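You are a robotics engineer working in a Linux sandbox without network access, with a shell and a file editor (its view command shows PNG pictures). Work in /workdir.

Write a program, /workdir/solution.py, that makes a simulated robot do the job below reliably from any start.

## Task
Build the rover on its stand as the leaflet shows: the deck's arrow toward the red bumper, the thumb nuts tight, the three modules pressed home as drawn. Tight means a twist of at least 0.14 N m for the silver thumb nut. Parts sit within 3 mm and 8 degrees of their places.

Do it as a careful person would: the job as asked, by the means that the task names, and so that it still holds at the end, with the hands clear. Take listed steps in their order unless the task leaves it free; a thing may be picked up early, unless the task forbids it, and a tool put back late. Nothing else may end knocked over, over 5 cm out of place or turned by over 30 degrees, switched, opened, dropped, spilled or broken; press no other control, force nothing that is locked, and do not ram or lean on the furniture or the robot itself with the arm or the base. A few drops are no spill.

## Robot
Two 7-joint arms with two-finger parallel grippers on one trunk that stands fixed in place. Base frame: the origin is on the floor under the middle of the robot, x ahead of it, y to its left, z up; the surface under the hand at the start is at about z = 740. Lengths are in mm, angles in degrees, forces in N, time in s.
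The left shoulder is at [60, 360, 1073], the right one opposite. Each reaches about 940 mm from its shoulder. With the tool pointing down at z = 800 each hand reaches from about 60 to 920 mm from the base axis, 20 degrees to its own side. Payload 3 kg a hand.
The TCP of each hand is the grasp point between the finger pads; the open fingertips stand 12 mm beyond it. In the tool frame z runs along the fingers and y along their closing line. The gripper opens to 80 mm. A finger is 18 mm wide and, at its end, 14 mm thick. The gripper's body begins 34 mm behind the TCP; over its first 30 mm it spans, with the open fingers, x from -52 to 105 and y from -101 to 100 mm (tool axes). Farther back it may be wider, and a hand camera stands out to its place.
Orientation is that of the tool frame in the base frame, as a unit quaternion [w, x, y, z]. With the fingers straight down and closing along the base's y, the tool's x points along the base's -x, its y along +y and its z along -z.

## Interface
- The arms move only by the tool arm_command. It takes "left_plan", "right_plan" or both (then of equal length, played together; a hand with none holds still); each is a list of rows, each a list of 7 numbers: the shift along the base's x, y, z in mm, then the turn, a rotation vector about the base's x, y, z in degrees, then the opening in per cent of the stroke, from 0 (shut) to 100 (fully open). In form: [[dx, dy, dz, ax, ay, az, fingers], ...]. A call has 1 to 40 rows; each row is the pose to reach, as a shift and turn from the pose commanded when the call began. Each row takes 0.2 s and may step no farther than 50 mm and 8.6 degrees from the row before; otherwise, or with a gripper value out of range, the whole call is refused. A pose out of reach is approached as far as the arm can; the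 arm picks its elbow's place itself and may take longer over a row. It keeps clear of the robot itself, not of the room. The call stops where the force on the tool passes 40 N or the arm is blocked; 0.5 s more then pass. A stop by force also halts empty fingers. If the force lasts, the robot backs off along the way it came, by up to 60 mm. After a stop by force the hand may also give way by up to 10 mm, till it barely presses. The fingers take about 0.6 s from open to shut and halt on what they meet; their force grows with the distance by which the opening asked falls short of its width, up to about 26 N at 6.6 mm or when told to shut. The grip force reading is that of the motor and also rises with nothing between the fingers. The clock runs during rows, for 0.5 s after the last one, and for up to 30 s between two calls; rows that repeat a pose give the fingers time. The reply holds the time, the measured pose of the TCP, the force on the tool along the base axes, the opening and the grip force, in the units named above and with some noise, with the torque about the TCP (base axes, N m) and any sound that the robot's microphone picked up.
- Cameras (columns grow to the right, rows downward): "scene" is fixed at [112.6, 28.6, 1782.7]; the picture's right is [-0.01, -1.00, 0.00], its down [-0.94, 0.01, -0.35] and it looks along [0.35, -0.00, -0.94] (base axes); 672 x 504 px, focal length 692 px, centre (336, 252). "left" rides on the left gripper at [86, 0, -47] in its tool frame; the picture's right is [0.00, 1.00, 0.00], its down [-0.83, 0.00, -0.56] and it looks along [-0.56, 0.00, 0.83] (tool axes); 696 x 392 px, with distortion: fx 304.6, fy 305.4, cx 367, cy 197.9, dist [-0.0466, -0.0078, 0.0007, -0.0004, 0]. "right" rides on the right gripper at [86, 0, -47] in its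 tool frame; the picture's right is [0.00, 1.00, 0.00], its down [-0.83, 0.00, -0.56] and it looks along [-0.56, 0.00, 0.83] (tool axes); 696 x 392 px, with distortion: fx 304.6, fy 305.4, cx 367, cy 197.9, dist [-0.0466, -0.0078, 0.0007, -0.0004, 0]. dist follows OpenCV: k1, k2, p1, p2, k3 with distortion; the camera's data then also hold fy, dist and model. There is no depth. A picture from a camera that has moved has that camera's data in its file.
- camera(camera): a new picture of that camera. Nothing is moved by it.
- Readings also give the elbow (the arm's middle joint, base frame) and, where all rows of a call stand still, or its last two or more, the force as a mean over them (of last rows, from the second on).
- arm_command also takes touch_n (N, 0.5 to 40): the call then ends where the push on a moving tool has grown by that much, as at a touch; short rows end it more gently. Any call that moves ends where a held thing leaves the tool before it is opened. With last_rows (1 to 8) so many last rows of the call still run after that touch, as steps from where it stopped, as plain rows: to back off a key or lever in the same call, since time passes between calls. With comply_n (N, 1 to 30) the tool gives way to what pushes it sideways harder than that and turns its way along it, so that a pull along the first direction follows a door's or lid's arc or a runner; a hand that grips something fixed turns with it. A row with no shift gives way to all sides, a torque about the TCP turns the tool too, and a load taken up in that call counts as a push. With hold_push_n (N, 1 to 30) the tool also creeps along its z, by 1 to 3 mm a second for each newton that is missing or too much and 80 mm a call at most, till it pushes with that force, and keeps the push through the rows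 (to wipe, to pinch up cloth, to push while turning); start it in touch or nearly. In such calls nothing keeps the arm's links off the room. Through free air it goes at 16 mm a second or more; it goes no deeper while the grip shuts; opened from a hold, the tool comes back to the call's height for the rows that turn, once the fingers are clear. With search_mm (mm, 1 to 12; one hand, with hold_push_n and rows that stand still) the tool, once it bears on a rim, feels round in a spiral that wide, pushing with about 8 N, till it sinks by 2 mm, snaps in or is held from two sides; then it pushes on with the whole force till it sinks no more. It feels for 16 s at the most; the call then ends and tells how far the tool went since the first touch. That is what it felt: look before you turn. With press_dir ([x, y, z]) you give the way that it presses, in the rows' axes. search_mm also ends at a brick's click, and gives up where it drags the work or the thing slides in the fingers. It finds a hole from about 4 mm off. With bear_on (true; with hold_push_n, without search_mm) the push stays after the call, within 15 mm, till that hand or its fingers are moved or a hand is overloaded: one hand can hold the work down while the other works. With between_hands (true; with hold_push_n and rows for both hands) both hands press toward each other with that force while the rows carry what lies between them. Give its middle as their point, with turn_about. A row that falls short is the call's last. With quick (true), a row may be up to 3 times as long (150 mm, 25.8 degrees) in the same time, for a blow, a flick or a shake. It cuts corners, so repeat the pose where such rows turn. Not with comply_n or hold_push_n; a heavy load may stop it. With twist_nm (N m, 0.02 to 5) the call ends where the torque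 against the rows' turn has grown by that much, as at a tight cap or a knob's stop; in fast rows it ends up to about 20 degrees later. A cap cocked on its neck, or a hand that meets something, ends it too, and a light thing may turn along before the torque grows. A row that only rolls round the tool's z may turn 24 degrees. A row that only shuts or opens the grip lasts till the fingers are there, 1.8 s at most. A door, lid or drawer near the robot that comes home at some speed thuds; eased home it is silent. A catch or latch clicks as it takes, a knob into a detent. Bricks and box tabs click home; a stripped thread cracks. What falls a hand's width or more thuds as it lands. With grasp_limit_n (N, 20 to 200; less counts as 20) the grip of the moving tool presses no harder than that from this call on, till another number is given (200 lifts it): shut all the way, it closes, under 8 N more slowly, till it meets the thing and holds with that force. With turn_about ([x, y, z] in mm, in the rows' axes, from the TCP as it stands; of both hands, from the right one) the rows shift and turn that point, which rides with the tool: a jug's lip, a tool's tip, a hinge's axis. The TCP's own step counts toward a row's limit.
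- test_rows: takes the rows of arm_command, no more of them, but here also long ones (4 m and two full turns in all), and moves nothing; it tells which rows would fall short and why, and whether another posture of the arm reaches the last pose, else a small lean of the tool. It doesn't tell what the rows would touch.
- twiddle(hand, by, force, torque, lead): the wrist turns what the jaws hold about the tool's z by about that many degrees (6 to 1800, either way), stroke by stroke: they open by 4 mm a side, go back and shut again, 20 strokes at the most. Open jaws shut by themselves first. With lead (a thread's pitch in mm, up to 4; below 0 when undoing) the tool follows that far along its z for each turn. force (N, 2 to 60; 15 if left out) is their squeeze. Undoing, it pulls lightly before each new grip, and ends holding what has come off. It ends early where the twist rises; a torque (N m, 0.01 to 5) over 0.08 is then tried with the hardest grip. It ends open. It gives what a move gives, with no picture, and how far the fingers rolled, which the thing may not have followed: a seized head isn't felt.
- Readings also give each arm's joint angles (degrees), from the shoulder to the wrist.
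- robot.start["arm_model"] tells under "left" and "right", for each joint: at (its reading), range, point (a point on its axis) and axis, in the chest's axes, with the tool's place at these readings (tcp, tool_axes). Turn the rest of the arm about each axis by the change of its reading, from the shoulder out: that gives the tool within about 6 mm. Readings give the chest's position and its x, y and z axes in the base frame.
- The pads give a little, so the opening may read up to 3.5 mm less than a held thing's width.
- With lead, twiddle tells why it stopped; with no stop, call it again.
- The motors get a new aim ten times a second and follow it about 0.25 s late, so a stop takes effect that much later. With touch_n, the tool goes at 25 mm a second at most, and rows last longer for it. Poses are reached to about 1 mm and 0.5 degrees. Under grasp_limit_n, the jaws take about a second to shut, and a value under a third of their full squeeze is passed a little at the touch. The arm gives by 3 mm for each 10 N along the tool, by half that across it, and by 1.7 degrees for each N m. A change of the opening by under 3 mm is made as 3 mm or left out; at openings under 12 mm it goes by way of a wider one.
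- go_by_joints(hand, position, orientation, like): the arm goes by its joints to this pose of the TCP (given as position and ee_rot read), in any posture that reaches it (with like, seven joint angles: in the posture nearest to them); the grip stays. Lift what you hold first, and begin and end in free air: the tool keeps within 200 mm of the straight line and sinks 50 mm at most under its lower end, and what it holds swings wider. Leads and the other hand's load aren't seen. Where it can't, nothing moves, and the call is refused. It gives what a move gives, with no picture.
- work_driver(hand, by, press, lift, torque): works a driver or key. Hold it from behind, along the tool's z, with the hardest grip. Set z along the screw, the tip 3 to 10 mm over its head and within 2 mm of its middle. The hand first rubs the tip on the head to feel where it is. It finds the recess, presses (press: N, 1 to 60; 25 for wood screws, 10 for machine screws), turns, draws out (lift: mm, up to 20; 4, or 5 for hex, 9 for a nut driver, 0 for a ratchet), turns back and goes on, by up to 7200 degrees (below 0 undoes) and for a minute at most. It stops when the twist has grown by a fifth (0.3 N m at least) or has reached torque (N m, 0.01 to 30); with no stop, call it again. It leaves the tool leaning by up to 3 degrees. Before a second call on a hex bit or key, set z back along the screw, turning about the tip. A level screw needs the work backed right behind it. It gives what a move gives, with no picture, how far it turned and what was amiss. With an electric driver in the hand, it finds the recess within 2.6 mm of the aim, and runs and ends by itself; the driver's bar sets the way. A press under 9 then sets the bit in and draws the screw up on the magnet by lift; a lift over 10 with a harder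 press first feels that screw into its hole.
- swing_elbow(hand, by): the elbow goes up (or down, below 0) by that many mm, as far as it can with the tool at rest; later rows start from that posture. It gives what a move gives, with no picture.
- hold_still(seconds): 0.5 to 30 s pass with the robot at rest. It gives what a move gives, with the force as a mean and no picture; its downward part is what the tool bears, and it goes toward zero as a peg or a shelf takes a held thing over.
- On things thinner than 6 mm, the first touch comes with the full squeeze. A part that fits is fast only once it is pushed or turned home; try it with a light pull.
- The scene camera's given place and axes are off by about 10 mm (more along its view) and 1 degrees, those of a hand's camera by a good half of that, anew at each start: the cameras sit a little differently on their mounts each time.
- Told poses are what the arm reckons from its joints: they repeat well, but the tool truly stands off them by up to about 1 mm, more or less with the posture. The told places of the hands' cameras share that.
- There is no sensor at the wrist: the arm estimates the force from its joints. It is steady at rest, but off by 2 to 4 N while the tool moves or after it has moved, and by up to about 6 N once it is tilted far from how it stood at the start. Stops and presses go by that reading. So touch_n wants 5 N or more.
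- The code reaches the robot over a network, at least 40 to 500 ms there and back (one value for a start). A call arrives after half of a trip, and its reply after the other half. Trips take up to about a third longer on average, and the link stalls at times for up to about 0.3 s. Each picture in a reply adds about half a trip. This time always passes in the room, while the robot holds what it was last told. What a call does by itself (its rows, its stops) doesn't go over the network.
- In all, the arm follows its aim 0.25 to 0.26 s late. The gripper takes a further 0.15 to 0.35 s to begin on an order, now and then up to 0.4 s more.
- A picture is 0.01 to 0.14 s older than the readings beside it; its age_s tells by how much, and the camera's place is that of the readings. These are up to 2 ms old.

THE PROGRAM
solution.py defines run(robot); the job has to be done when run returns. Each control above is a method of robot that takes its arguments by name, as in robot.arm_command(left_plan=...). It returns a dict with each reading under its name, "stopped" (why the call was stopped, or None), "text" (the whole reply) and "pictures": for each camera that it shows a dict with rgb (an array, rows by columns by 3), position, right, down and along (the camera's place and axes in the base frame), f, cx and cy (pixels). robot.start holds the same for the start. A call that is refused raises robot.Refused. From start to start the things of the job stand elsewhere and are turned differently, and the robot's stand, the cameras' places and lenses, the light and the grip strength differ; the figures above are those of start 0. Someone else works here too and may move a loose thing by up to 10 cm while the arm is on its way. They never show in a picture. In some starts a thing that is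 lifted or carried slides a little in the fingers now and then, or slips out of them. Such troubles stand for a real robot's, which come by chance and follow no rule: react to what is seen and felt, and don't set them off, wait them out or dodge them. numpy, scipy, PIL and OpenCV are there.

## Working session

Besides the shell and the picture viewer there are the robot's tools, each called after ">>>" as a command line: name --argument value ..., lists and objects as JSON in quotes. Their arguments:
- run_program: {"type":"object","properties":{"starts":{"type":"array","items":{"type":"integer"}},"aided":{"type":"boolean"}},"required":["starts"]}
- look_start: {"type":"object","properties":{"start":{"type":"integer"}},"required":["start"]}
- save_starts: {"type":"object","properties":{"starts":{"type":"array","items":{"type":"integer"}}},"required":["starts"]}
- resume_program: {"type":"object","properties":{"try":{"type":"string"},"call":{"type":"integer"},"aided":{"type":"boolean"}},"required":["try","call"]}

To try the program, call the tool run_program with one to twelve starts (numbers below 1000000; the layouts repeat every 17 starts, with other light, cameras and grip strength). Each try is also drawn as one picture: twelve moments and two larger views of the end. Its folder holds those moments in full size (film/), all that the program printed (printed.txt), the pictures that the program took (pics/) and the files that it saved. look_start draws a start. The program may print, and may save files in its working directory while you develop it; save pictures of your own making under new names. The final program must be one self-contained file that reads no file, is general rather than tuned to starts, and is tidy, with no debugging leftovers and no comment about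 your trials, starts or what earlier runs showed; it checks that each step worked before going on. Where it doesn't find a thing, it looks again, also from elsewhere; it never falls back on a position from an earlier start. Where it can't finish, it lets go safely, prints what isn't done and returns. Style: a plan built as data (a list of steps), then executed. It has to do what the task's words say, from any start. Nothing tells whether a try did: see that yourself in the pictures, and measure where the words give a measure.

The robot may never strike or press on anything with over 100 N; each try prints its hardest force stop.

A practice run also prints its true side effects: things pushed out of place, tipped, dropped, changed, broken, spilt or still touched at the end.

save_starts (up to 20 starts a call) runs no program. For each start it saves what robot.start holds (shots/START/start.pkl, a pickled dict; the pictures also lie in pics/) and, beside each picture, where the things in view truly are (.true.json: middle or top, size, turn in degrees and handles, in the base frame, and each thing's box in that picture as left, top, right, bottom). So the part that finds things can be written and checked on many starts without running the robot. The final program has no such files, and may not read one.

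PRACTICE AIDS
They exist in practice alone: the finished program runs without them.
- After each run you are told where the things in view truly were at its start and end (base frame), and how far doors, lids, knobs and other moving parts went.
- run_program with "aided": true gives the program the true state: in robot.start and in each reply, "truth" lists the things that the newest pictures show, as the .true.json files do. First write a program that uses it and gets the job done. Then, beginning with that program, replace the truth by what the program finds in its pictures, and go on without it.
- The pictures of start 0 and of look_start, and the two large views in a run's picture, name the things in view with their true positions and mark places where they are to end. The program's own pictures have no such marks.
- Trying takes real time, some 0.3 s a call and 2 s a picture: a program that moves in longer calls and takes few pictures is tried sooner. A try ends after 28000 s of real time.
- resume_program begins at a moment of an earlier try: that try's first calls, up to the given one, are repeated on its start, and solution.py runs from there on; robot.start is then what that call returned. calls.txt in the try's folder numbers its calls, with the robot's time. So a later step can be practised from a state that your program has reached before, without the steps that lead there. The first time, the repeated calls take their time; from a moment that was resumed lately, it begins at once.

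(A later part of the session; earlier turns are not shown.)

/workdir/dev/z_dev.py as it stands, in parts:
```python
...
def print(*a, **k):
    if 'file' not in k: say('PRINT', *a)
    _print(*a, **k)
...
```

```bash
cd /workdir; cat dev/src/j_job.py
```

```text
# ---------------------------------------------------------------- the steps of the job

# Where a part belongs, how far above that it begins to go in, the heights at which it may be let go, how far
# it may stand proud till it is made fast, and whether it is a push fit.
Seat = namedtuple("Seat", "name kind pose entry drops proud plugged", defaults=[(0,), 0, False])
PROBES = [0 * X] + [far * turn(a * Z) @ X for far in (0.8, 1.6) for a in (0, 180, 90, 270, 45, 225, 135, 315)]
LEVEL = (10, 10, 0.01, 0.001, 0.001, 3)
OVER_CHASSIS = np.array([(-45, 0, 65), (45, 0, 65)])
TIPPING_PUSH, FIRM_PUSH, HARDEST_PUSH = 10, 19, 31
TIGHT, NUT_GRIP, WRIST_STROKE = 0.16, 32, 282


def goals_of(seat):
    return [(0.25 * k, moved(seat.pose, drop * Z)) for k, drop in enumerate(seat.drops)]


def tipping_way(seat):
    """The way that a hard push on a seat tips the rover; none where the seat is over the stand."""
    return np.sign(seat.pose[0, 3]) * X * (abs(seat.pose[0, 3]) > STAND_END)


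def rolled(tool, start, end):
    """Tool poses, a row apart, that turn clockwise from one angle to another."""
    count = max(1, int(np.ceil(abs(end - start) / 23.6)))
    return list(stepped(tool, np.outer(np.linspace(start, end, count + 1), np.r_[0 * Z, -Z])))


class Builder(Hands):
    """Each step either does its part of the job and sees that it is done, or raises a Setback and can be tried anew."""

    def find_kit(self):
        """Finds the mat from above, then calibrates the cameras and finds all that lies about from near by."""
        views, score = [], 0
        for ahead, aside in ((520, 220), (640, 260), (420, 300)):
            if score < 0.9:
                for arm in self.arms:
                    arm.frame = np.eye(4)
                    arm.swing(self.lookout(arm, ahead, aside)) or arm.slide(self.lookout(arm, ahead, aside))
                views += [arm.look() for arm in self.arms]
                frame, score = locate_kit(views)
        if score < 0.7:
            raise Setback("the kit isn't in sight")
        frame = frame @ fit(FIXTURES, np.eye(4), [view.placed(frame, np.eye(4)) for view in views],
                            (), LEVEL, (8, 5, 3))[0]
        self.scene = Scene([(LEAFLET, pose((0, 230, 139), turn(60 * X)))])
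        for arm in self.arms:
            arm.frame = frame
        self.working = self.arms[0]
        sweeps = [(arm, self.sweep(arm)) for arm in self.arms[::-1]]
        points = []
        for arm, views in sweeps:
            arm.correction, seen = calibrate(views)
            points.append(seen)
        for doubt, reaches in ((LEVEL, (28, 18, 11, 7)), ((10, 10, 10, 0.001, 0.001, 3), (4, 2, 1.5))):
            views = [view.placed(frame, arm.correction) for arm, views in sweeps for view in views]
            shift, share = fit(FIXTURES, np.eye(4), views, (), doubt, reaches)
            frame = frame @ shift
        if share < 0.4:
            raise Setback("the pictures don't agree on where the kit is")
        views = [view.placed(frame, arm.correction) for arm, views in sweeps for view in views]
        for arm in self.arms:
            arm.frame = frame
        self.scene = Scene(locate_leaflet(views, inward(frame, np.concatenate(points))) + locate_clutter(views))
        self.scene.things.append(Thing(KINDS["deck"],
                                       fit(DECK, pose(DECK_ON_RAILS), views, (), LEVEL, (12, 7, 4, 2))[0]))
        self.scene.update(views)

    def find_parts(self):
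        """Looks for the parts that are missing: where they were, on the rover, and then all over the table."""
        for look in (self.follow_leads, self.search_tops, self.search_table, self.follow_leads):
            if self.scene.missing():
                look()

    def follow_leads(self):
        for _ in range(4):
            if self.scene.missing() and self.scene.leads:
                spot, radius = self.scene.leads.pop(0)
                self.scene.update(self.look_round(spot, 3 + radius // 60, (130 + radius, 190 + radius)), spot, radius)

    def search_tops(self):
        """Looks whether a part that was lost has fallen onto the chassis or the deck."""
        for spots in (OVER_CHASSIS, DECK_ON_RAILS + np.outer((-40, 40), X)):
            if self.scene.missing() and self.scene.once_lost and self.scene.relief().at(spots).min() > 20:
                self.scene.explain_tops([view for spot in spots for view in self.look_round(spot, 3, (190, 240))])

    def search_table(self):
        turned = RANDOM.uniform(-30, 30)
        self.scene.update([view for arm in self.by_turn() for view in self.sweep(arm, turned)])

    def review(self, spot):
        """After a setback: frees the hand, looks at what lies round the spot, and finds what has gone missing."""
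        if self.scene and self.scene.things:
            self.recover()
            self.follow_board()
            if spot is not None:
                self.scene.update(self.look_round(spot, 3, (190, 240)), spot, 90)
            self.find_parts()

    def follow_board(self):
        """Looks whether the work board, which lies loose, has been shifted, and keeps the frame on it."""
        views = self.look_round(np.array([0, -70, PLATE_TOP]), 3, (250, 290))
        riders = [(CHASSIS, np.eye(4))] + self.scene.bodies()[1:]
        still = fit(BOARD, np.eye(4), views, riders, (0.3, 0.03), (2,))[1]
        guesses = pose(sorted(itertools.product(range(-60, 61, 20), range(-60, 61, 20), [0]), key=length))
        wide = (fit(FIXTURES, guess, views, (), LEVEL, (28, 18, 11))[0] for guess in guesses if still < 0.35)
        for guess in itertools.chain([np.eye(4)], wide):
            shift, share = fit(BOARD, guess, views, [(shape, guess @ at) for shape, at in riders], LEVEL, (12, 7, 4, 2))
            if share > max(still + 0.15, 0.55):
                for arm in self.arms:
                    arm.frame = arm.frame @ shift
                return self.scene.leave_behind(inverse(shift))

    def locate_seat(self, seat, views, others):
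        """Where a seat is by these pictures of the chassis or of the deck, which both have a little play."""
        shape, home = (DECK, DECK_SEAT.pose) if seat.pose[2, 3] > DECK_TOP else (CHASSIS, np.eye(4))
        others = [body for body in others if body[0] not in (shape, FIXTURES)]
        near = fit(shape, home, views, others, (0.5, 0.5, 0.4, 0.005, 0.005, 0.1), (5, 3, 2))
        far = fit(shape, home, views, others, (3, 3, 0.4, 0.005, 0.005, 0.3), (15, 10, 6, 3, 2))
        found, share = far if far[1] > near[1] + 0.05 else near
        return found @ inverse(home) @ seat.pose if share > 0.25 else seat.pose

    def make_room(self, seats):
        """Sets aside the parts that the growing rover would put out of reach."""
        for number, seat in enumerate(seats):
            built = [(earlier.kind.shape, earlier.pose) for earlier in seats[:number]]
            if not built or seats[number - 1].kind is seat.kind:
                continue
            for _ in range(2 * seat.kind.count + 2):
                if not any(self.move_away(thing) or self.free_up(thing) for thing in self.hemmed_in(seat, built)):
                    break

    def hemmed_in(self, seat, built):
        """The parts for a seat that lie near the chassis and will be hard to fetch once these bodies are there."""
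        for thing in self.scene.loose(seat.kind):
            if np.all(abs(thing.spot[:2] - 25 * Y[:2]) < (215, 150)) and thing.stopovers < 2:
                later = self.scene.relief(thing).plus(built)
                if not best_transfer(thing.kind, thing.pose, goals_of(seat), later, self.arms, 2.5):
                    yield thing

    def move_away(self, thing):
        """Takes a part to a free place from which it can be fetched later; tells whether there was a way."""
        number = [seat.kind for seat in SEATS].index(thing.kind)
        relief = self.scene.relief(thing)
        later = relief.plus([(seat.kind.shape, seat.pose) for seat in SEATS[:number]] + [thing.body])
        transfer = best_stopover(thing.kind, thing.pose, goals_of(SEATS[number]), relief, self.by_turn(), later)
        if transfer:
            self.shift(thing, transfer)
        return bool(transfer)

    def free_up(self, thing):
        """Makes room round a part, and tells whether there was a way.

        It sets a loose neighbour aside, or drags the part out, or else takes away what is in the hand's way,
        even off the open chassis.
        """
        neighbours = self.scene.near(outward(thing.pose, thing.kind.skin), 35, thing)
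        if any(self.move_away(other) for other in neighbours if not other.seat):
            return True
        if self.drag(thing):
            self.review(thing.spot)
            return True
        others = self.in_the_way(thing) + [other for other in neighbours if other.seat]
        return any(self.move_away(other) for other in others if not (other.seat and self.scene.seated(DECK_SEAT)))

    def in_the_way(self, thing):
        """The parts that keep the hand from the grasp which it would take if this part lay alone."""
        aloft = [(0, moved(thing.pose, 100 * Z))]
        alone = best_transfer(thing.kind, thing.pose, aloft, self.scene.ground, self.arms, LAST_RESORT)
        if not alone:
            return []
        tools = np.array([backed_off(alone.pick.tool, back) for back in (0, 25, 50)])
        hand = np.concatenate([carried(tools, PALM_SHELL), finger_points(tools, alone.pick.opening)], 1)
        return self.scene.near(hand.reshape(-1, 3), 7, thing)

    def shift(self, thing, transfer):
        self.take(thing, transfer)
        thing.seat, thing.stopovers = None, thing.stopovers + 1
        self.set_down(transfer.arm, transfer.put)

    def fetch(self, seat):
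        """Takes the handiest part for a seat, setting it down in between where one grasp won't do."""
        goals = goals_of(seat)
        for _ in range(5):
            options = []
            urgent = [thing for thing in self.scene.obstacles(seat) if thing.kind is seat.kind]
            for thing in sorted(self.scene.loose(seat.kind),
                                key=lambda thing: (thing not in urgent, length(thing.spot))):
                direct = best_transfer(seat.kind, thing.pose, goals, self.scene.relief(thing), self.by_turn())
                options.append((direct.cost if direct else np.inf, thing, direct))
                if options[-1][0] < 2.2:
                    break
            for cost, thing, direct in sorted(options, key=lambda option: (option[1] not in urgent, option[0])):
                relief, detour = self.scene.relief(thing), None
                if cost > 3 + 2 * thing.stopovers:
                    detour = best_stopover(seat.kind, thing.pose, goals, relief, self.by_turn(), relief)
                if detour and detour.cost / 2 + 1 < cost:
                    self.shift(thing, detour)
                    break
                if direct:
                    self.take(thing, direct)
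                    return direct
            else:
                if not any(self.free_up(thing) for _, thing, _ in options):
                    break
        raise Setback(f"no {seat.kind.name} lies where a hand can take it", options[0][1].spot if options else None)

    def line_up(self, arm, seat):
        """Brings the load over its seat, by pictures that show both; gives the tool's pose for the part at home."""
        for _ in range(4):
            view = self.study_load(arm)
            load = view.tool @ arm.held
            home = self.locate_seat(seat, [view], self.scene.bodies(arm.load) + [(seat.kind.shape, load)])
            tool = likest(seat.kind, load, at_height(home, seat.pose[2, 3])) @ inverse(arm.held)
            hover = moved(tool, (seat.entry + 12) * Z)
            mm, degrees = apart(view.tool, hover)
            if mm < 3 and degrees < 4:
                return tool
            lowest = moved(tool[None], (max(seat.drops) + 2) * Z)
            if np.isinf(arm.strain(lowest) + crowding(self.scene.relief(arm.load), lowest, view.opening)):
                break
            arm.slide(hover, 8)
        raise Setback(f"the {seat.kind.name} sits badly in the fingers")

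    def push(self, arm, lowest, rim=np.inf, on_rim=HARDEST_PUSH, tipping=0 * X):
        """Pushes down, a little more each time, till something snaps in; above the height of a rim, less hard.

        Given the way that the push would tip the rover, the hand braces against that.
        """
        lean = 0.2 * unit((inward(arm.frame, arm.linkage.points[0]) - arm.tool[:3, 3]) * (1, 1, 0))
        in_line = arm.tool[:3, 3]
        for _ in range(28):
            at, force, home = arm.tool[:3, 3], arm.reading("wrist_force")[2], arm.snapped
            if at[2] < lowest or force > (on_rim if at[2] > rim else HARDEST_PUSH):
                break
            if force < TIPPING_PUSH:
                in_line = at
            brace = -tipping * np.clip((at - in_line) @ tipping - 0.1, 0, 1.5)
            if not arm.play([moved(arm.aim, 1.3 * (lean - Z) + brace)]) or home:
                break

    def ease(self, arm):
        """Takes the load off the hand where it is."""
        arm.slide(pose(arm.tool[:3, 3], arm.aim[:3, :3]), 3)

    def lower_in(self, arm, seat, drop):
        """Feels for the way into a loose seat, in ever wider rings, and lowers the load till it is a drop from home."""
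        for number, probe in enumerate(PROBES):
            if number % 3 == 0:
                tool = self.line_up(arm, seat)
            arm.settle(moved(tool, turn_onto(X, tool[:3, 0] * (1, 1, 0)) @ probe + (seat.entry + 2) * Z))
            arm.sink(tool[2, 3] + drop + 0.2)
            if arm.tool[2, 3] - tool[2, 3] < max(drop + 3, seat.entry - 8):
                return
            arm.slide(moved(tool, (seat.entry + (12 if number % 3 == 2 else 2)) * Z), 4)
        raise Setback(f"the {seat.kind.name} didn't go into its place", seat.pose[:3, 3])

    def plug_in(self, arm, seat):
        """Pushes a module into its socket, trying a little to the sides where it stays on the rim."""
        for number, probe in enumerate(PROBES[:9]):
            tool = self.line_up(arm, seat)
            rim = tool[2, 3] + seat.entry - 1.4
            arm.settle(moved(tool, 1.5 * turn_onto(X, tool[:3, 0] * (1, 1, 0)) @ probe + (seat.entry + 2) * Z))
            self.push(arm, tool[2, 3] - 3, rim, FIRM_PUSH + number, tipping_way(seat))
            if arm.snapped or arm.tool[2, 3] < rim:
                return
            arm.slide(moved(tool, (seat.entry + 12) * Z), 4)
        raise Setback(f"the {seat.kind.name} didn't go into its socket", seat.pose[:3, 3])

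    def place(self, seat):
        """Fetches a part, puts it in its seat and looks whether it is there."""
        for thing in self.scene.loose(seat.kind):
            if sits_in(seat, thing.pose, seat.pose) and not self.scene.seated(seat):
                thing.seat = seat
        if self.scene.seated(seat):
            return
        for _ in range(4):
            others = [thing for thing in self.scene.obstacles(seat) if thing.kind is not seat.kind]
            if not any(self.move_away(thing) or self.free_up(thing) for thing in others):
                break
        transfer = self.fetch(seat)
        arm, thing = transfer.arm, transfer.arm.load
        drop = (transfer.put.tool @ transfer.held)[2, 3] - seat.pose[2, 3]
        self.carry(arm, moved(transfer.put.tool, (seat.entry + 12 - drop) * Z))
        arm.snapped = False
        if seat.plugged:
            self.plug_in(arm, seat)
        else:
            self.lower_in(arm, seat, drop)
        self.ease(arm)
        self.let_go(arm, transfer.put.opening)
        thing.pose, thing.seat, thing.fast = likest(seat.kind, thing.pose, seat.pose), seat, arm.snapped
        if not thing.fast:
            self.approve(seat, [arm.look()])

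    def seen_in(self, seat, views, finished=False):
        """Whether these pictures show a part in its seat; if so, they also tell how proud it stands."""
        thing, kind = self.scene.seated(seat), seat.kind
        home = self.locate_seat(seat, views, self.scene.bodies())
        findings = [confirm(kind, moved(home, high * Z), views, self.scene.bodies(thing), (1.5, 3))
                    for high in np.arange(0, seat.proud + 1, 2.5)]
        best = max(filter(None, findings), key=merit, default=None)
        if not (best and plausible(best) and sits_in(seat, best.pose, home, finished)):
            return False
        proud = np.clip(best.pose[2, 3] - home[2, 3], 0, seat.proud)
        thing.pose = likest(kind, thing.pose, at_height(home, seat.pose[2, 3] + proud))
        return True

    def approve(self, seat, views):
        """Sees that a part that isn't fast yet is in its seat, taking more pictures where these leave a doubt."""
        thing = self.scene.seated(seat)
        if not self.seen_in(seat, views):
            views = self.look_round(thing.spot, 3, NEAR, thing)
            if not self.seen_in(seat, views):
                thing.seat = None
                self.refind(thing, views)
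                raise Setback(f"the {seat.name} doesn't sit in its place")

    def look_over(self):
        return [view for spot in OVER_CHASSIS for view in self.look_round(spot, 2, (210, 250))]

    def inspect(self, seats):
        """Looks these seats over from all sides, and mends what is amiss."""
        views = self.look_over()
        for seat in filter(self.scene.seated, seats):
            self.approve(seat, views)
        while not all(map(self.scene.seated, seats)):
            self.place(next(seat for seat in seats if not self.scene.seated(seat)))

    def seen_home(self, seat):
        thing = self.scene.seated(seat)
        return self.seen_in(seat, self.look_round(thing.spot, 3, NEAR, thing), finished=True)

    def sign_off(self, seats):
        """Looks the finished rover over."""
        views = self.look_over()
        for seat in seats:
            if not (self.seen_in(seat, views, finished=True) or self.seen_home(seat)):
                raise Setback(f"the {seat.name} isn't seen in its place")

    def over_nut(self, seat, opening):
        """Sets open jaws round a nut, the wrist wound back for a long stroke; gives the arm and the tool's pose."""
        tools = pose(seat.pose[:3, 3] + (FINGERTIP + 2) * Z, np.array([tool_axes(yaw) for yaw in range(0, 360, 6)]))
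        options = []
        for arm in self.by_turn():
            joints, way = arm.linkage.solve(arm.frame @ tools)[0][:, 6], arm.linkage.axes[6] @ arm.linkage.tool[:3, 2]
            wound_back = abs(joints - (arm.linkage.low[6] + 20 if way > 0 else arm.linkage.high[6] - 20))
            options.append((np.median(arm.strain(tools)) + 0.3 * len(options), arm, tools[wound_back.argmin()]))
        _, arm, tool = min(options, key=lambda option: option[0])
        self.travel(arm, moved(tool, 35 * Z))
        arm.set_jaws(opening)
        view, nut = arm.look(), self.scene.seated(seat)
        seen, share = fit(NUT, nut.pose, [view], self.scene.bodies(nut), (1, 1, 0.1, 0.1, 0.1, 0.1), (8, 5, 3, 2))
        tool = moved(tool, np.clip(seen[:3, 3] - nut.pose[:3, 3], -1.5, 1.5) * (0.6, 0.6, 0) * (share > 0.5))
        if not arm.settle(tool, 0.5, touch_n=14):
            raise Setback("the fingers met something beside the thumb nut", nut.spot)
        return arm, tool

    def stroke(self, arm, tool, start, end, opening):
        """Turns a nut from one angle to another and opens the jaws.

        Gives the tool's pose, better centred, and the twist that the nut bore: by how much the wrist's reading fell
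        as the jaws opened, for the reading's error stays the same while the arm stands still.
        """
        arm.play(rolled(tool, start, start))
        if not -2.5 < arm.grip(NUT_GRIP) - 2 * NUT.high[0] < 1.5:
            arm.set_jaws(opening)
            raise Setback("the jaws missed the thumb nut")
        gripped = [arm.tool]
        turned = arm.play(rolled(moved(tool, -1.5 * Z), start, end))
        gripped.append(arm.tool)
        twist = arm.reading("wrist_torque")[2]
        arm.set_jaws(opening)
        if not turned:
            raise Setback("the wrist was stopped while turning the thumb nut")
        for held in gripped:
            tool = moved(tool, 0.6 * held[:3, 1] * (1, 1, 0) * np.clip(-inward(held, tool[:3, 3])[1], -1, 1))
        return tool, twist - arm.reading("wrist_torque")[2]

    def tighten(self, seat):
        """Runs a nut down in long strokes till the pads slip on it, then measures in short ones that it is tight."""
        self.place(seat)
        nut, opening = self.scene.seated(seat), 2 * NUT.high[0] + 6
        for strokes in (9, 2, 4):
            arm, tool = self.over_nut(seat, opening)
            for _ in range(strokes):
                tool, _ = self.stroke(arm, tool, 0, WRIST_STROKE, opening)
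                arm.play(rolled(moved(tool, 2 * Z), WRIST_STROKE, 0))
            twists = []
            while len(twists) < 12 and not nut.fast:
                tool, twist = self.stroke(arm, tool, 7 * len(twists), 7 * len(twists) + 8, opening)
                twists.append(twist)
                nut.fast = np.sum(np.array(twists) >= TIGHT) > 1
            self.let_go(arm, opening)
            if nut.fast:
                nut.pose = at_height(nut.pose, seat.pose[2, 3])
                return
            self.approve(seat, [arm.look()])
        raise Setback(f"the {seat.name} doesn't come tight")

    def point_at(self, arm, spot, gap, lean=0):
        """Brings the shut fingertips over what stands at a spot; gives the tool's pose at which they would touch it."""
        tool = pose(spot, tool_axes(90 - 90 * arm.outside, -lean)) @ pose((-9 * np.sign(lean), 0, -FINGERTIP))
        tool = moved(tool, -headroom(self.scene.relief().wider[2], finger_points(tool[None], 0))[0] * Z)
        self.travel(arm, moved(tool, 38 * Z), 0)
        if not arm.settle(moved(tool, gap * Z), 0.5):
            raise Setback(f"the {arm.side} hand was stopped over the rover", spot)
        return tool

    @contextmanager
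    def holding_down(self, arm, spot):
        """Keeps one hand's fingertips on the rover while the other hand works."""
        self.point_at(arm, spot, gap=3, lean=25)
        arm.slide(moved(arm.aim, -4 * Z), 2)
        self.working = None
        try:
            yield
        finally:
            self.withdraw()
            self.working = arm
            self.let_go(arm, 0)

    def press(self, seat):
        """Presses a module that hasn't snapped in yet home with the fingertips, while the far end is held down."""
        self.place(seat)
        thing, tipping = self.scene.seated(seat), tipping_way(seat)[0]
        if thing.fast:
            return
        self.approve(seat, self.look_round(thing.spot, 3, NEAR, thing))
        helper, arm = self.arms if tipping >= 0 else self.arms[::-1]
        with self.holding_down(helper, seat.pose[:3, 3] * (-1, 1, 1)) if tipping else nullcontext():
            arm.snapped = False
            touching = self.point_at(arm, thing.pose[:3, 3], gap=seat.entry)
            self.push(arm, touching[2, 3] - seat.proud - 4)
            firm = arm.reading("wrist_force")[2] > HARDEST_PUSH
            proud = (thing.pose - seat.pose + arm.tool - touching)[2, 3]
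            self.ease(arm)
            self.let_go(arm, 0)
        if arm.snapped or firm and proud < 3 and self.seen_home(seat):
            thing.pose, thing.fast = seat.pose, True
        elif firm and proud > seat.entry - 1.4:
            thing.pose, thing.seat = moved(seat.pose, (seat.entry + 1) * Z), None
            raise Setback(f"the {seat.name} stands on the rim of its socket")
        else:
            self.approve(seat, [self.working.look()])
            raise Setback(f"the {seat.name} hasn't gone home")


def sits_in(seat, where, home, finished=False):
    """Whether a part is in its seat.

    Till it is made fast it may stand proud, and a push fit may be cocked too, but not with one end up on the rim.
    """
    off = difference(home, likest(seat.kind, home, where))
    proud, cocked = (0, False) if finished else (seat.proud, seat.plugged)
    if cocked and np.ptp(outward(where, seat.kind.foot)[:, 2]) > 0.65 * seat.entry:
        return False
    return length(off[:2]) < 2.4 + 1.6 * cocked and -2.4 < off[2] < proud + 2.4 and length(off[3:]) < 6 + 9 * cocked


def actions_for(seat):
    return [Builder.place] + [Builder.press] * seat.plugged + [Builder.tighten] * (seat.kind is KINDS["thumb nut"])


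# ---------------------------------------------------------------- the plan

PLACES = ["rear left", "front left", "rear right", "front right"]
DRIVE_SEATS = [Seat(f"{place} wheel drive", KINDS["wheel drive"], pose((x, y, 52.7), turn(180 * Z * (y < 0))), 6.2)
               for place, (x, y) in zip(PLACES, POCKETS)]
BATTERY_SEAT = Seat("battery", KINDS["battery"], pose(51.5 * Z), 6.2)
SPACER_SEATS = [Seat(f"{place} spacer", KINDS["spacer"], pose((x, y, 54)), 39, drops=(1, 7, 14, 22))
                for place, (x, y) in zip(PLACES, STUDS)]
DECK_SEAT = Seat("deck", KINDS["deck"], pose(DECK_TOP * Z), 15)
NUT_SEATS = [Seat(f"{place} thumb nut", KINDS["thumb nut"], pose((x, y, 75)), 12, drops=(4,), proud=5)
             for place, (x, y) in zip(PLACES, STUDS)]
MODULE_SEATS = [Seat(name, KINDS[name], pose(at), 7, proud=5, plugged=True) for name, at
                in (("controller", (80, 0, 80.4)), ("motor driver", (-78, 0, 81)), ("range sensor", (-1.8, 0, 120)))]
UNDER_DECK, ON_TOP = DRIVE_SEATS + [BATTERY_SEAT] + SPACER_SEATS, [DECK_SEAT] + NUT_SEATS + MODULE_SEATS
SEATS = UNDER_DECK + ON_TOP

Step = namedtuple("Step", "name action arguments tries needed", defaults=[(), 14, True])


def steps_for(seats):
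    return [Step(f"{action.__name__} the {seat.name}", action, [seat])
            for seat in seats for action in actions_for(seat)]


PLAN = [
    Step("find the kit", Builder.find_kit, tries=3),
    Step("find the parts", Builder.find_parts, tries=2, needed=False),
    Step("make room round the chassis", Builder.make_room, [SEATS], tries=6, needed=False),
    *steps_for(UNDER_DECK),
    Step("check the parts under the deck", Builder.inspect, [UNDER_DECK]),
    *steps_for(ON_TOP),
    Step("check the rover", Builder.sign_off, [ON_TOP], tries=2),
]


def attempt(builder, step):
    """Carries a step out, anew after each setback; tells whether it worked."""
    spot = None
    for number in range(step.tries):
        try:
            if number:
                builder.review(spot)
            step.action(builder, *step.arguments)
            return True
        except (Setback, ValueError, builder.refused) as trouble:
            spot = getattr(trouble, "spot", None)
            print(f"{step.name}: {trouble}")
    return False


def run(robot):
    builder = Builder(robot)
    for number, step in enumerate(PLAN):
        if not attempt(builder, step) and step.needed:
            print("Not done:", ", ".join(step.name for step in PLAN[number:]))
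            break
    else:
        print("The rover is built.")
    builder.withdraw()
```

```bash
cd /workdir; cat dev/src/e_find.py; cat dev/lib.py
```

```text
# ---------------------------------------------------------------- finding parts

RANDOM = np.random.default_rng(0)
PATCH, MAT_BRIGHTNESS = 96, 115
Patch = namedtuple("Patch", "view camera gains doubled shown")
Finding = namedtuple("Finding", "score share kind pose")


def aimed_patch(view, spot, radius, others):
    """A small picture aimed at a spot: what speaks for each paint, and for edges, beyond what known bodies explain."""
    far, axes = length(spot - view.eye), view.pose[:3, :3] @ turn_onto(Z, inward(view.pose, spot))
    focal, middle = 22 * far / radius, (PATCH - 1) / 2
    steps = (np.arange(PATCH) - middle) / focal
    rays = unit(np.dstack([*np.meshgrid(steps, steps), np.ones((PATCH, PATCH))])) @ axes.T
    uv = view.project(view.eye + far * rays)
    image = sample(blur(view.balanced, max(0.6, 0.5 * view.focal[0] / focal)), uv)
    depth, behind = (a.reshape(PATCH, PATCH) for a in cast(others, view.eye, rays.reshape(-1, 3)))
    backed, shaded = (np.isfinite(s.cast(view.eye, rays.reshape(-1, 3))[0]).reshape(PATCH, PATCH)
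                      for s in (BENCH, SHADE))
    backed &= ~shaded | np.isfinite(depth)
    shown = view.shows(uv) & (depth > far - 0.3 * radius)
    maps = paints(image)
    gains = (maps - np.where(backed, np.take_along_axis(maps, behind[None], 0), 0.8)) * shown
    power, direction = slopes(image)
    known = cv2.morphologyEx(np.uint8(behind + np.isfinite(depth)), cv2.MORPH_GRADIENT, np.ones((3, 3))) > 0
    doubled = direction / (power + 3 * np.sqrt(power) + 2) * shown * np.where(known, 0.3, 1)
    camera = np.array([[focal, 0, middle], [0, focal, middle], Z]) @ inverse(pose(view.eye, axes))[:3]
    return Patch(view, camera, gains, doubled,
                 shown[PATCH // 2 - 12:PATCH // 2 + 12, PATCH // 2 - 12:PATCH // 2 + 12].mean())


def score_poses(kind, poses, patches, sigma):
    """How well the pictures speak for a part in each of these poses."""
    edges, tangents, faces, colours, drawn, telling = kind.sketches
    total = np.zeros(len(poses))
    for patch in patches:
        sight = np.einsum("nji,nj->ni", poses[:, :3, :3], patch.view.eye - poses[:, :3, 3]) - kind.shape.middle
        k = np.argmax(sight @ SIGHTS.T, 1)
        camera = np.float32(patch.camera @ poses)
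        e, f = (camera[..., :3] @ points[k] + camera[..., 3:] for points in (edges, faces))
        t = camera[..., :3] @ tangents[k]
        e, f = e[:, :2] / e[:, 2:], f[:, :2] / f[:, 2:]
        u, v = (t[:, :2] - e * t[:, 2:]).swapaxes(0, 1)
        met = nearest(blur(patch.doubled.real, sigma) + 1j * blur(patch.doubled.imag, sigma), e.swapaxes(1, 2))
        total += drawn[k] * np.mean((met.real * (v * v - u * u) - 2 * met.imag * u * v) / (u * u + v * v + 1e-6), 1)
        gains = np.array([blur(gain, sigma) for gain in patch.gains])
        total += telling[k] * nearest(gains, f.swapaxes(1, 2), colours[k]).mean(1)
    return total / (sum(patch.shown for patch in patches) + 0.1)


def best_views(views, spot, radius, others, count):
    """Near views of a spot that little hides, from directions as different as may be."""
    worth = []
    for view in views:
        probes = spot + 0.6 * radius * directions(14)
        bare = cast(others, view.eye, unit(probes - view.eye))[0] > length(spot - view.eye) - 0.3 * radius
        worth.append(ramp(np.mean(bare & view.shows(view.project(probes))), 0.3, 1) / length(spot - view.eye) ** 2)
    worth, sights, chosen = np.array(worth), np.array([view.eye - spot for view in views]), []
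    while len(chosen) < count and worth.max() > 0:
        chosen.append(worth.argmax())
        worth *= ramp(angle(sights, sights[chosen[-1]]), 1, 45)
    return [brightened(views[k], spot, radius, others) for k in chosen]


def brightened(view, spot, radius, others):
    """The view, made brighter as far as the surroundings of a spot lie in shade."""
    around = spot + np.concatenate([far * radius * turn(np.array(ROUND)) @ X for far in (1.2, 1.6)])
    if spot[2] < PLATE_TOP:
        around[:, 2] = BARE_BENCH.at(around)
        around = around[(around[:, 2] > -1) & np.isinf(cast(others, view.eye, unit(around - view.eye))[0])]
    uv, view = view.project(around), copy.copy(view)
    if view.shows(uv).sum() > 10:
        level = np.percentile(sample(view.balanced, uv[None, view.shows(uv)]).max(-1), 60)
        view.gain = view.gain * np.float32(np.clip(MAT_BRIGHTNESS / level, 1, 2.5))
    return view


def unlike(kind, a, b):
    """How far poses b are from pose a, in mm and degrees, where the part's symmetry is granted."""
    if not kind.round:
        turned = np.min([apart(a @ alike, b)[1] for alike in kind.alike], 0)
    else:
        turned = np.min([angle(s * a[:3, 2], b[..., :3, 2]) for s in np.unique(np.rint(kind.alike[:, 2, 2]))], 0)
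    return length(b[..., :3, 3] - a[:3, 3]), turned


def likest(kind, a, b):
    """Of the poses that look like b, the one that is nearest to a."""
    if kind.round:
        axis = max((s * b[:3, 2] for s in np.rint(kind.alike[:, 2, 2])), key=a[:3, 2].dot)
        return pose(b[:3, 3], turn_onto(a[:3, 2], axis) @ a[:3, :3])
    return min(b @ kind.alike, key=lambda other: apart(a, other)[1])


def shaken(kind, poses, mm, degrees):
    """Poses shifted, and turned about the part's middle, by chance."""
    six = RANDOM.normal(size=(len(poses), 6)) * np.repeat([mm, degrees], 3) * RANDOM.uniform(0.2, 1.2, (len(poses), 1))
    return poses @ pose(kind.shape.middle) @ pose(six[:, :3], turn(six[:, 3:])) @ pose(-kind.shape.middle)


def resting_poses(kind, spot, spread, relief, count=5000):
    """Poses in which a part may lie near a spot."""
    upright = np.array([turn_onto(rest, Z) for rest in kind.rests])
    tilts = RANDOM.normal(size=(count, 3)) * RANDOM.choice([0, 0, 12, 30], (count, 1))
    chosen = (len(upright) * RANDOM.random(count) ** 1.7).astype(int)
    axes = turn(RANDOM.uniform(0, 360, (count, 1)) * Z) @ turn(tilts) @ upright[chosen]
    poses = pose(spot + RANDOM.normal(size=(count, 3)) * spread - axes @ kind.shape.middle, axes)
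    corners = carried(poses, kind.corners)
    ground = np.where(RANDOM.random((count, 1)) < 0.5, relief.at(corners), BARE_BENCH.at(corners))
    return moved(poses, (np.maximum(ground, 0) - corners[..., 2]).max(1)[:, None] * Z)


def label_evidence(shape, where, views, others):
    """How plainly the pictures show a label on top of a part's body: above 0 with one, below 0 where it is bare."""
    across = np.array(list(itertools.product(*(spaced(half, 3) for half in shape.half[0, :2]), [1])))
    points = shape.centre[0] + across * shape.half[0]
    labelled = np.any([np.all(abs(points - solid.centre) < solid.half + 0.1 * Z, 1) for solid in shape.solids[1:]], 0)
    points, total = outward(where, points + 0.1 * Z), 0
    for view in views:
        sights, uv = view.eye - points, view.project(points)
        pixels_per_mm, seen = view.focal[0] * np.mean(unit(sights) @ where[:3, 2] / length(sights)), view.shows(uv)
        if pixels_per_mm > 0.3 and seen.any():
            seen &= cast([(shape, where), *others], view.eye, unit(-sights))[0] > length(sights) - 1
            if min(seen[labelled].mean(), seen[~labelled].mean()) > 0.3:
                bare = paints(sample(view.rgb, uv[None]) * view.gain)[shape.paint[0], 0]
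                border, label = bare[seen & ~labelled].mean(), bare[seen & labelled].mean()
                total += ramp(pixels_per_mm, 0.3, 1) * (border - 1.5 * label)
    return total


def label_up(finding, views, others):
    """A finding, turned over where the pictures show that its part has the label on the other side."""
    shape = finding.kind.shape
    if shape not in (DRIVE, BATTERY):
        return finding
    over = finding.pose @ pose(shape.centre[0] * Z, turn(180 * Y))
    stays, turns = (label_evidence(shape, where, views, others) for where in (finding.pose, over))
    return finding._replace(pose=over) if turns > stays + 0.3 else finding


def search(kind, spot, guesses, views, others):
    """The pose of a part near a spot that the pictures speak most for."""
    radius = kind.shape.radius
    views = best_views(views, spot, min(radius, 40), others, 4)
    patches = [aimed_patch(view, spot, radius, others) for view in views]

    def leaders(poses, sigma, count):
        scores, kept = score_poses(kind, poses, patches, sigma), []
        poses = poses[np.argsort(-scores)[:20 * count]]
        while len(poses) and len(kept) < count:
            kept.append(poses[0])
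            mm, degrees = unlike(kind, poses[0], poses)
            poses = poses[(mm > 0.25 * radius) | (degrees > 25)]
        return np.array(kept)

    def climb(poses, sigma, sizes):
        for size in sizes:
            brood = shaken(kind, np.repeat(poses, 50, 0), size * radius, 90 * size)
            brood[::50] = poses
            scores = score_poses(kind, brood, patches, sigma).reshape(-1, 50)
            poses = brood[50 * np.arange(len(poses)) + scores.argmax(1)]
        return poses

    poses = leaders(climb(leaders(guesses, 1.8, 20), 1.2, (0.12, 0.09, 0.06)), 1, 4)
    if score_poses(kind, poses, patches, 0.6).max() < 0.3:
        return Finding(0, 0, kind, poses[0])
    over = (pose(kind.shape.middle) @ pose(axes=turn([180 * X, 180 * Y, 180 * Z, 90 * Z, -90 * Z]))
            @ pose(-kind.shape.middle))
    poses = leaders(climb(np.concatenate([poses, poses[0] @ over]), 0.7, (0.08, 0.06, 0.04, 0.03, 0.02)), 0.6, 3)
    fits = [fit(kind.shape, start, views, others, (2, 5), (2.5, 1.5)) for start in poses]
    scores = score_poses(kind, np.array([where for where, _ in fits]), patches, 0.6)
    return max((Finding(score, share, kind, where) for score, (where, share) in zip(scores, fits)),
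               key=lambda finding: finding.score + 0.5 * finding.share)


def sunk(kind, where, others):
    """The share of a part that would lie deep within the bench or other bodies."""
    points = outward(where, kind.skin)
    return np.any([shape.distance(inward(at, points)) < -2.5 for shape, at in [(BENCH, np.eye(4)), *others]], 0).mean()


def identify(spot, kinds, views, others, relief):
    """Which of these kinds of part lies at a spot, and how; None if none does."""
    patches = [aimed_patch(view, spot, 14, others) for view in best_views(views, spot, 14, others, 3)]
    if not patches:
        return None
    present = np.mean([np.maximum(patch.gains, 0).mean((1, 2)) for patch in patches], 0)
    findings = []
    for kind in kinds:
        tints = np.intersect1d(kind.shape.paint, (BLUE, YELLOW, GREEN, RED, ORANGE))
        if len(tints) and present[tints].sum() < 0.02:
            continue
        findings.append(search(kind, spot, resting_poses(kind, spot, 3 + 0.2 * kind.shape.radius, relief),
                               views, others))
        for _ in range(2):
            if findings[-1].score > 0.6 and findings[-1].share < 0.68 and not kind.round:
                middle = outward(findings[-1].pose, kind.shape.middle)
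                findings.append(search(kind, middle, resting_poses(kind, middle, 2.5, relief), views, others))
        if findings[-1].score > 1 and findings[-1].share > 0.68 and not kind.round:
            break
    findings = [finding for finding in findings if sunk(finding.kind, finding.pose, others) < 0.15]
    best = max(filter(credible, findings), key=merit, default=None)
    if best and max(finding.score for finding in findings) < best.score + 0.4:
        return label_up(best, views, others)
    return None


def confirm(kind, where, views, others, doubt=(3, 6)):
    """The finding that comes of fitting a part where it is thought to be; None where no picture shows the place."""
    spot, radius = outward(where, kind.shape.middle), kind.shape.radius
    chosen = best_views(views, spot, min(radius, 30), others, 4)
    if not chosen:
        return None
    where, share = fit(kind.shape, where, chosen, others, doubt, (5, 2.5, 1.5))
    patches = [aimed_patch(view, spot, radius, others) for view in chosen]
    return label_up(Finding(score_poses(kind, where[None], patches, 0.6)[0], share, kind, where), views, others)


def borne_out(finding, views, others):
    """Whether most of these pictures show a finding, each by itself; together they may disagree by a millimetre."""
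    singles = [confirm(finding.kind, finding.pose, [view], others, (1, 1)) for view in views]
    return sum(map(credible, filter(None, singles))) > len(views) / 2


def fit_held(kind, held, view, others):
    """How a part sits in the fingers; as one picture tells little of depth, a shift or tilt needs good evidence."""
    slides = (0, 2, -2, 4, -4, 6, 8)
    fits = [fit(kind.shape, moved(held, far * Z), [view], others, (0.2, 0.5, 1, 0.4, 0.6, 0.4), (5, 3, 2))
            for far in slides]
    firm, share = fits[np.argmax([share - 0.03 * (abs(at - held)[2, 3] + bool(far))
                                  for far, (at, share) in zip(slides, fits)])]
    free, better = fit(kind.shape, firm, [view], others, (3, 0.5, 3, 3, 10, 0.5), (16, 11, 7, 4, 3, 2))
    deeper = abs(length(free[:3, 3] - view.eye) - length(firm[:3, 3] - view.eye))
    doubt = 0.07 + 0.045 * min(deeper, 4) + kind.round * min(0.03 + 0.015 * apart(firm, free)[1], 0.15)
    return free if better > share + doubt else firm


def merit(finding):
    return finding.share + 0.3 * finding.score


def plausible(finding):
    """Whether a finding is good enough where just that part is expected."""
    return finding.score > 0.1 and finding.share > 0.5


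def credible(finding):
    """Whether a finding is good enough by itself."""
    pale, plain_to_see = finding.kind.shape.paint[0] <= METAL, finding.score > 0.7 and not finding.kind.round
    least = 0.34 - 0.12 * ramp(finding.share, 0.72, 0.82) if pale else 0.62
    return finding.score > least and finding.share > (0.5 if plain_to_see else 0.62)


class Relief:
    """The workplace in cells of a millimetre, and the tool poses that have come to grief in it.

    Its layers hold the top of each cell, and the floor and the negative ceiling of the space under an overhang.
    """

    ORIGIN, SIZE = np.array([-600, -250]), (1300, 620)

    def __init__(self, layers=None, shunned=()):
        self.layers = layers or [np.full(self.SIZE[::-1], -200, np.float32)] * 3
        self.shunned = shunned

    def at(self, points, layer=0):
        return nearest(self.layers[layer], points[..., :2] - self.ORIGIN)

    @cached_property
    def wider(self):
        """The relief with everything in it widened, by each of several margins."""
        reliefs, layers, reached = {}, self.layers, 0
        for margin in (1, 2, 4, 6, 10, 15):
            layers, reached = [grow(layer, margin - reached) for layer in layers[:3 if margin < 6 else 1]], margin
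            reliefs[margin] = Relief(layers)
        return reliefs

    def plus(self, bodies):
        tops, floors, ceilings = (layer.copy() for layer in self.layers)
        for shape, where in bodies:
            corners = outward(where, list(itertools.product(*zip(shape.low, shape.high))))[:, :2] - self.ORIGIN
            (left, near), (right, far) = np.clip([corners.min(0), corners.max(0) + 2], 0, self.SIZE).astype(int)
            rows, cols = (grid.ravel() for grid in np.mgrid[near:far, left:right])
            for k in range(0, len(rows), 20000):
                cells, hits = (rows[k:k + 20000], cols[k:k + 20000]), []
                for eye in np.r_[corners.mean(0) + self.ORIGIN, 0] + np.outer((1e6, -1e6), Z):
                    rays = unit(np.c_[np.transpose(cells[::-1]) + self.ORIGIN, 0 * cells[0]] - eye)
                    hits.append(eye[2] + rays[:, 2] * cast([(shape, where)], eye, rays)[0])
                top, bottom = hits
                aloft = bottom > floors[cells] + 12
                tops[cells] = np.maximum(tops[cells], top)
                floors[cells] = np.maximum(floors[cells], np.where(aloft & (top > MAT_TOP + 1), -np.inf, top))
                ceilings[cells] = np.maximum(ceilings[cells], np.where(top > floors[cells] + 1, 3 - bottom, -np.inf))
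        return Relief([tops, floors, ceilings], self.shunned)


BARE_BENCH = Relief().plus([(BENCH, np.eye(4))])


def plainest(grid, odd):
    """The points of a grid at which the oddness has a peak, the highest first."""
    peaks = (odd == ndimage.maximum_filter(odd, (7, 7, 9))) & (odd > 0.4)
    return list(grid[peaks][np.argsort(-odd[peaks])])


def odd_spots(views, bodies, centre, radius):
    """Places, the plainest first, where the pictures agree on something that the known bodies don't explain."""
    low, high = TABLE.centre - TABLE.half + (30, 3, 0), TABLE.centre + TABLE.half - (40, 230, 0)
    low, high = np.maximum(low, centre - radius), np.minimum(high, centre + radius)
    if (high - low)[:2].min() < 10:
        return []
    grid = np.stack(np.meshgrid(np.arange(low[0], high[0], 4), np.arange(low[1], high[1], 4), (5, 13, 22, 32)), -1)
    ground = BARE_BENCH.plus(bodies).at(grid)
    grid[..., 2] += np.where(ndimage.minimum_filter(ground, (7, 7, 1)) > 20,
                             np.minimum(ground, 80), BARE_BENCH.at(grid))
    votes, weights = 0, 0.3
    for view in views:
        uv = view.project(grid)
        weight = (view.shows(uv) * (1 - nearest(view.cover(bodies, 5), uv))
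                  * np.minimum(250 / length(grid - view.eye), 1.1) ** 4)
        votes, weights = votes + weight * nearest(view.busy, uv / 2), weights + weight
    odd = ndimage.gaussian_filter(votes / weights, (1.2, 1.2, 0))
    return plainest(grid, odd + 0.5 * ndimage.gaussian_filter(odd, (3, 3, 0)))


def foreign_looks(view, points, bodies):
    """For points over known bodies: whether a view shows them, and how much paints and edges there don't belong."""
    uv, image, lines = view.project(points), blur(view.balanced, 0.7), np.zeros(view.rgb.shape[:2], np.uint8)
    for shape, where in bodies:
        edges = outward(where, shape.edges[0][outline(shape, where, view.eye, bodies)[0]])
        cols, rows = np.clip(np.rint(view.project(edges)), 0, view.size - 1).astype(int).T
        lines[rows, cols] = 1
    other_edges = blur(ramp(np.sqrt(slopes(image)[0]), 3, 10) * (1 - grow(lines, 3)), 2)
    depth, behind = cast(bodies, view.eye, unit(points - view.eye))
    return (view.shows(uv) & (depth > length(points - view.eye)),
            np.isin(behind, (PALE, ORANGE)) * nearest(other_edges, uv) + 1 - nearest(paints(image), uv, behind))


def perched_spots(views, bodies):
    """Like odd_spots, but on top of the chassis, of the deck and of what stands on them."""
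    grid = np.stack(np.meshgrid(np.arange(-130.0, 370, 3), np.arange(-66, 70, 3), (6, 13, 24)), -1)
    ground = ndimage.minimum_filter(BARE_BENCH.plus(bodies).at(grid), (3, 3, 1))
    grid[..., 2] += ground
    points, votes, weights, odd = grid[ground > 20], 0, 0.3, np.zeros(ground.shape)
    for view in views:
        shown, foreign = foreign_looks(view, points, bodies)
        weight = shown * np.minimum(250 / length(points - view.eye), 1.1) ** 4
        votes, weights = votes + weight * foreign, weights + weight
    odd[ground > 20] = votes / weights
    return plainest(grid, ndimage.gaussian_filter(odd, (1.3, 1.3, 0)))


def locate_leaflet(views, points):
    """The slanted board behind the mat: its plane from the points seen on it, its ends from their brightness."""
    points = points[(points[:, 1] > 130) & (points[:, 2] > 8) & (abs(points[:, 0]) < 450)]
    most, board = 12, None
    for yaw, slope in itertools.product(np.arange(-20, 20.1, 0.25), range(35, 76, 5)):
        axes = turn(yaw * Z) @ turn(slope * X)
        local = points @ axes
        level = np.median(local[:, 2]) if len(points) else 0
        flat = ramp(abs(local[:, 2] - level), 2.5, 0.5)
        if flat.sum() > most:
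            middle = np.percentile(local[flat > 0, 0], (2, 98)).mean(), 160 - level / np.tan(np.radians(slope)), level
            most, board = flat.sum(), pose(axes @ middle, axes)
    if board is None:
        return []
    strip = outward(board, np.dstack(np.meshgrid(np.arange(-300, 300), np.arange(-150, -70, 2), 0)))
    total, count = 0, 1e-3
    for view in views:
        uv = view.project(strip)
        total, count = total + view.shows(uv) * sample(view.balanced, uv).mean(2), count + view.shows(uv)
    rise = np.gradient(ndimage.gaussian_filter1d((total / count).mean(0), 1.5))
    return [(LEAFLET,
             board @ pose((np.argmax(rise[:-LEAFLET_WIDTH] - rise[LEAFLET_WIDTH:]) + LEAFLET_WIDTH / 2 - 300) * X))]


def locate_clutter(views):
    """Large coloured things that lie on the table beside the mat."""
    cell = 10
    low, high = TABLE.centre - TABLE.half, TABLE.centre + TABLE.half
    grid = np.dstack(np.meshgrid(np.arange(low[0], high[0], cell), np.arange(low[1], 400, cell), 15.0))
    votes, count = 0, 0.1
    for view in views:
        uv = view.project(grid)
        colours = sample(view.balanced, uv)
        votes, count = votes + view.shows(uv) * (colours.min(2) < 0.55 * colours.max(2)), count + view.shows(uv)
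    labels, _ = ndimage.label((votes / count > 0.6) & (BARE_BENCH.at(grid) < 1))
    large = (labels > 0) & (np.bincount(labels.ravel())[labels] > 120)
    strips = [grid[run][:, 0] for run in ndimage.find_objects(ndimage.label(large, [(0, 1, 0)] * 3)[0])]
    solids = [box(MIXED, (2 * cell, cell * (len(strip) + 1), 50), strip.mean(0)) for strip in strips]
    return [(Shape(solids, step=20), np.eye(4))] if solids else []
import glob,pickle,time,sys,os
os.environ['OMP_NUM_THREADS']=os.environ['OPENBLAS_NUM_THREADS']='1'
for _f in sorted(glob.glob('/workdir/dev/src/*.py')): exec(compile(open(_f).read(),_f,'exec'))
np.set_printoptions(precision=2,suppress=True,linewidth=170)
def survey_file(s): return glob.glob(f'/workdir/runs/00[78]_start{s or 17}/survey.pkl')[0]
def save(name,ims,cols,sc=1):
    ims=[cv2.resize(np.clip(i,0,255).astype(np.uint8),None,fx=sc,fy=sc,interpolation=cv2.INTER_CUBIC if sc>1 else cv2.INTER_AREA) for i in ims]
    ims=[i if i.ndim==3 else np.dstack([i]*3) for i in ims]
    h=max(i.shape[0] for i in ims); w=max(i.shape[1] for i in ims)
    W=np.zeros((h*((len(ims)+cols-1)//cols),w*cols,3),np.uint8)
    for k,i in enumerate(ims): W[h*(k//cols):h*(k//cols)+i.shape[0],w*(k%cols):w*(k%cols)+i.shape[1]]=i
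    cv2.imwrite('/workdir/v/'+name+'.jpg',W[...,::-1],[1,92])
TRUTH=pickle.load(open('/workdir/dev/truth.pkl','rb'))
NAMES={'wheel drive':'wheel drive','rover battery':'battery','motor driver':'motor driver','rover controller':'controller','range sensor':'range sensor','silver thumb nut':'thumb nut','deck spacer':'spacer','rover deck':'deck'}
def true_kit(s): return pose(np.array([x['centre'] for x in TRUTH[s%17] if x['name']=='rover deck'][0])+(-20,255,-41),turn(-90*Z))
def load(s):
    d=pickle.load(open(survey_file(s),'rb')); c=pickle.load(open(f'/workdir/dev/cache/cal{s}.pkl','rb')); K=pose(c['K'][:3,3],turn(turn_vector(c['K'][:3,:3])*Z))
    return [View(e['pic'],inverse(tool_pose(e['read'],e['hand']))@camera_pose(e['pic']),80).placed(K,c['C'][e['hand']]) for e in d['log']],K,inward(K,c['pts'])
def crop(v,spot,half,bodies=(),size=360,others=()):
    """aimed crop with outlines of bodies"""
    spot=np.array(spot,float); far=length(spot-v.eye); ax=v.pose[:3,:3]@turn_onto(Z,inward(v.pose,spot)); f=size/2*far/half
    st=(np.arange(size)-(size-1)/2)/f; rays=np.dstack([*np.meshgrid(st,st),np.ones((size,size))])@ax.T
    im=np.clip(sample(v.balanced,v.project(v.eye+far*rays),cv2.INTER_CUBIC),0,255); im=(255*(im/255)**.8).astype(np.uint8)
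    for sh,P in bodies:
        k=outline(sh,P,v.eye,[b for b in list(bodies)+list(others) if b[1] is not P])[0]; c=(outward(P,sh.edges[0][k])-v.eye)@ax
        for q in c[:,:2]/c[:,2:]*f+(size-1)/2:
            if abs(q).max()<5000: cv2.circle(im,tuple(np.rint(q*8).astype(int).tolist()),6,(255,0,255),-1,cv2.LINE_AA,3)
    return im
def load4():
    K=true_kit(0); out=[]
    for h,H in (('l','left'),('r','right')):
        x=pickle.load(open(f'/workdir/dev/cal_{h}.pkl','rb'))['x']
        for f in sorted(glob.glob(f'/workdir/runs/004_start0/{h}[0-9]*.pkl')):
            d=pickle.load(open(f,'rb')); r=[v for k,v in d.items() if isinstance(v,dict) and H+'_position' in v][0]
            out.append(View(d['pic'],inverse(tool_pose(r,H))@camera_pose(d['pic']),80).placed(K,nudge(x)))
    return out,K
def rundir(r): return glob.glob(f'/workdir/runs/*{r.split("/")[0]}_start{r.split("/")[1]}')[0]
def getview(r,n):
    d=pickle.load(open(f'{rundir(r)}/views/{n}.pkl','rb')); v=View.__new__(View); v.__dict__.update(d['view']); v.rgb=cv2.imdecode(d['png'],1); v.d=d
    v.things=[(t[0],v.tool@d['held'] if d['load'] is not None and k==d['load'] else t[1]) for k,t in enumerate(d['things'])]
    return v
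def viewnums(r): return sorted(int(os.path.basename(f)[:-4]) for f in glob.glob(rundir(r)+'/views/*.pkl'))
class Refused(Exception): pass
class FakeRobot:
    start={}; Refused=Refused
def restore(r,n):
    d=pickle.load(open(f'{rundir(r)}/ck{n}.pkl','rb')); b=Builder.__new__(Builder); b.arms=[]
    for x in d['arms']:
        a=Arm.__new__(Arm); a.linkage=Linkage.__new__(Linkage); a.linkage.__dict__.update(x.pop('link')); a.barred=[]; a.__dict__.update(x,load=None); b.arms.append(a)
    b.working=next((a for a in b.arms if a.side==d['working']),None)
    b.scene=Scene([(Shape([Solid(*x) for x in s],st),p) for s,st,p in d['fixed']])
    for n,p,seat,so,*fast in d['things']:
        t=Thing(KINDS[n],p); t.fast=any(fast); t.stopovers=so; t.seat=next((s for s in SEATS if s.name==seat),None); b.scene.things.append(t)
    return b
def fmt(p): return f"({p[0,3]:.1f},{p[1,3]:.1f},{p[2,3]:.1f} t{angle(p[:3,2],Z):.0f})"
def ftr(tr): return tr and f"{tr.arm.side} c{tr.cost:.1f} w{tr.width:.0f} op{tr.pick.opening:.0f}/{tr.put.opening:.0f} {angle(tr.pick.tool[:3,2],-Z):.0f}/{angle(tr.put.tool[:3,2],-Z):.0f} -> {fmt(tr.put.tool@tr.held)}"
```

```bash
cd /workdir; python - <<'E'
import cv2, numpy as np, glob
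d='runs/061_start1190/pics/'
ims=[]
for n in (1187,1190,1193,1196,1199,1202,1205,1231,1234,1237):
    f=glob.glob(d+f'{n}_*.png')
    if not f: print('no',n); continue
    im=cv2.imread(f[0]); cv2.putText(im,f[0].split('/')[-1],(5,20),0,0.6,(0,0,255),2); ims.append(im)
while len(ims)%2: ims.append(ims[0]*0)
cv2.imwrite('v/s1190.jpg',np.vstack([np.hstack(ims[i:i+2]) for i in range(0,len(ims),2)]))
E
```

```text
no 1187
no 1190
no 1193
no 1196
no 1199
no 1202
no 1231
no 1234
no 1237
```

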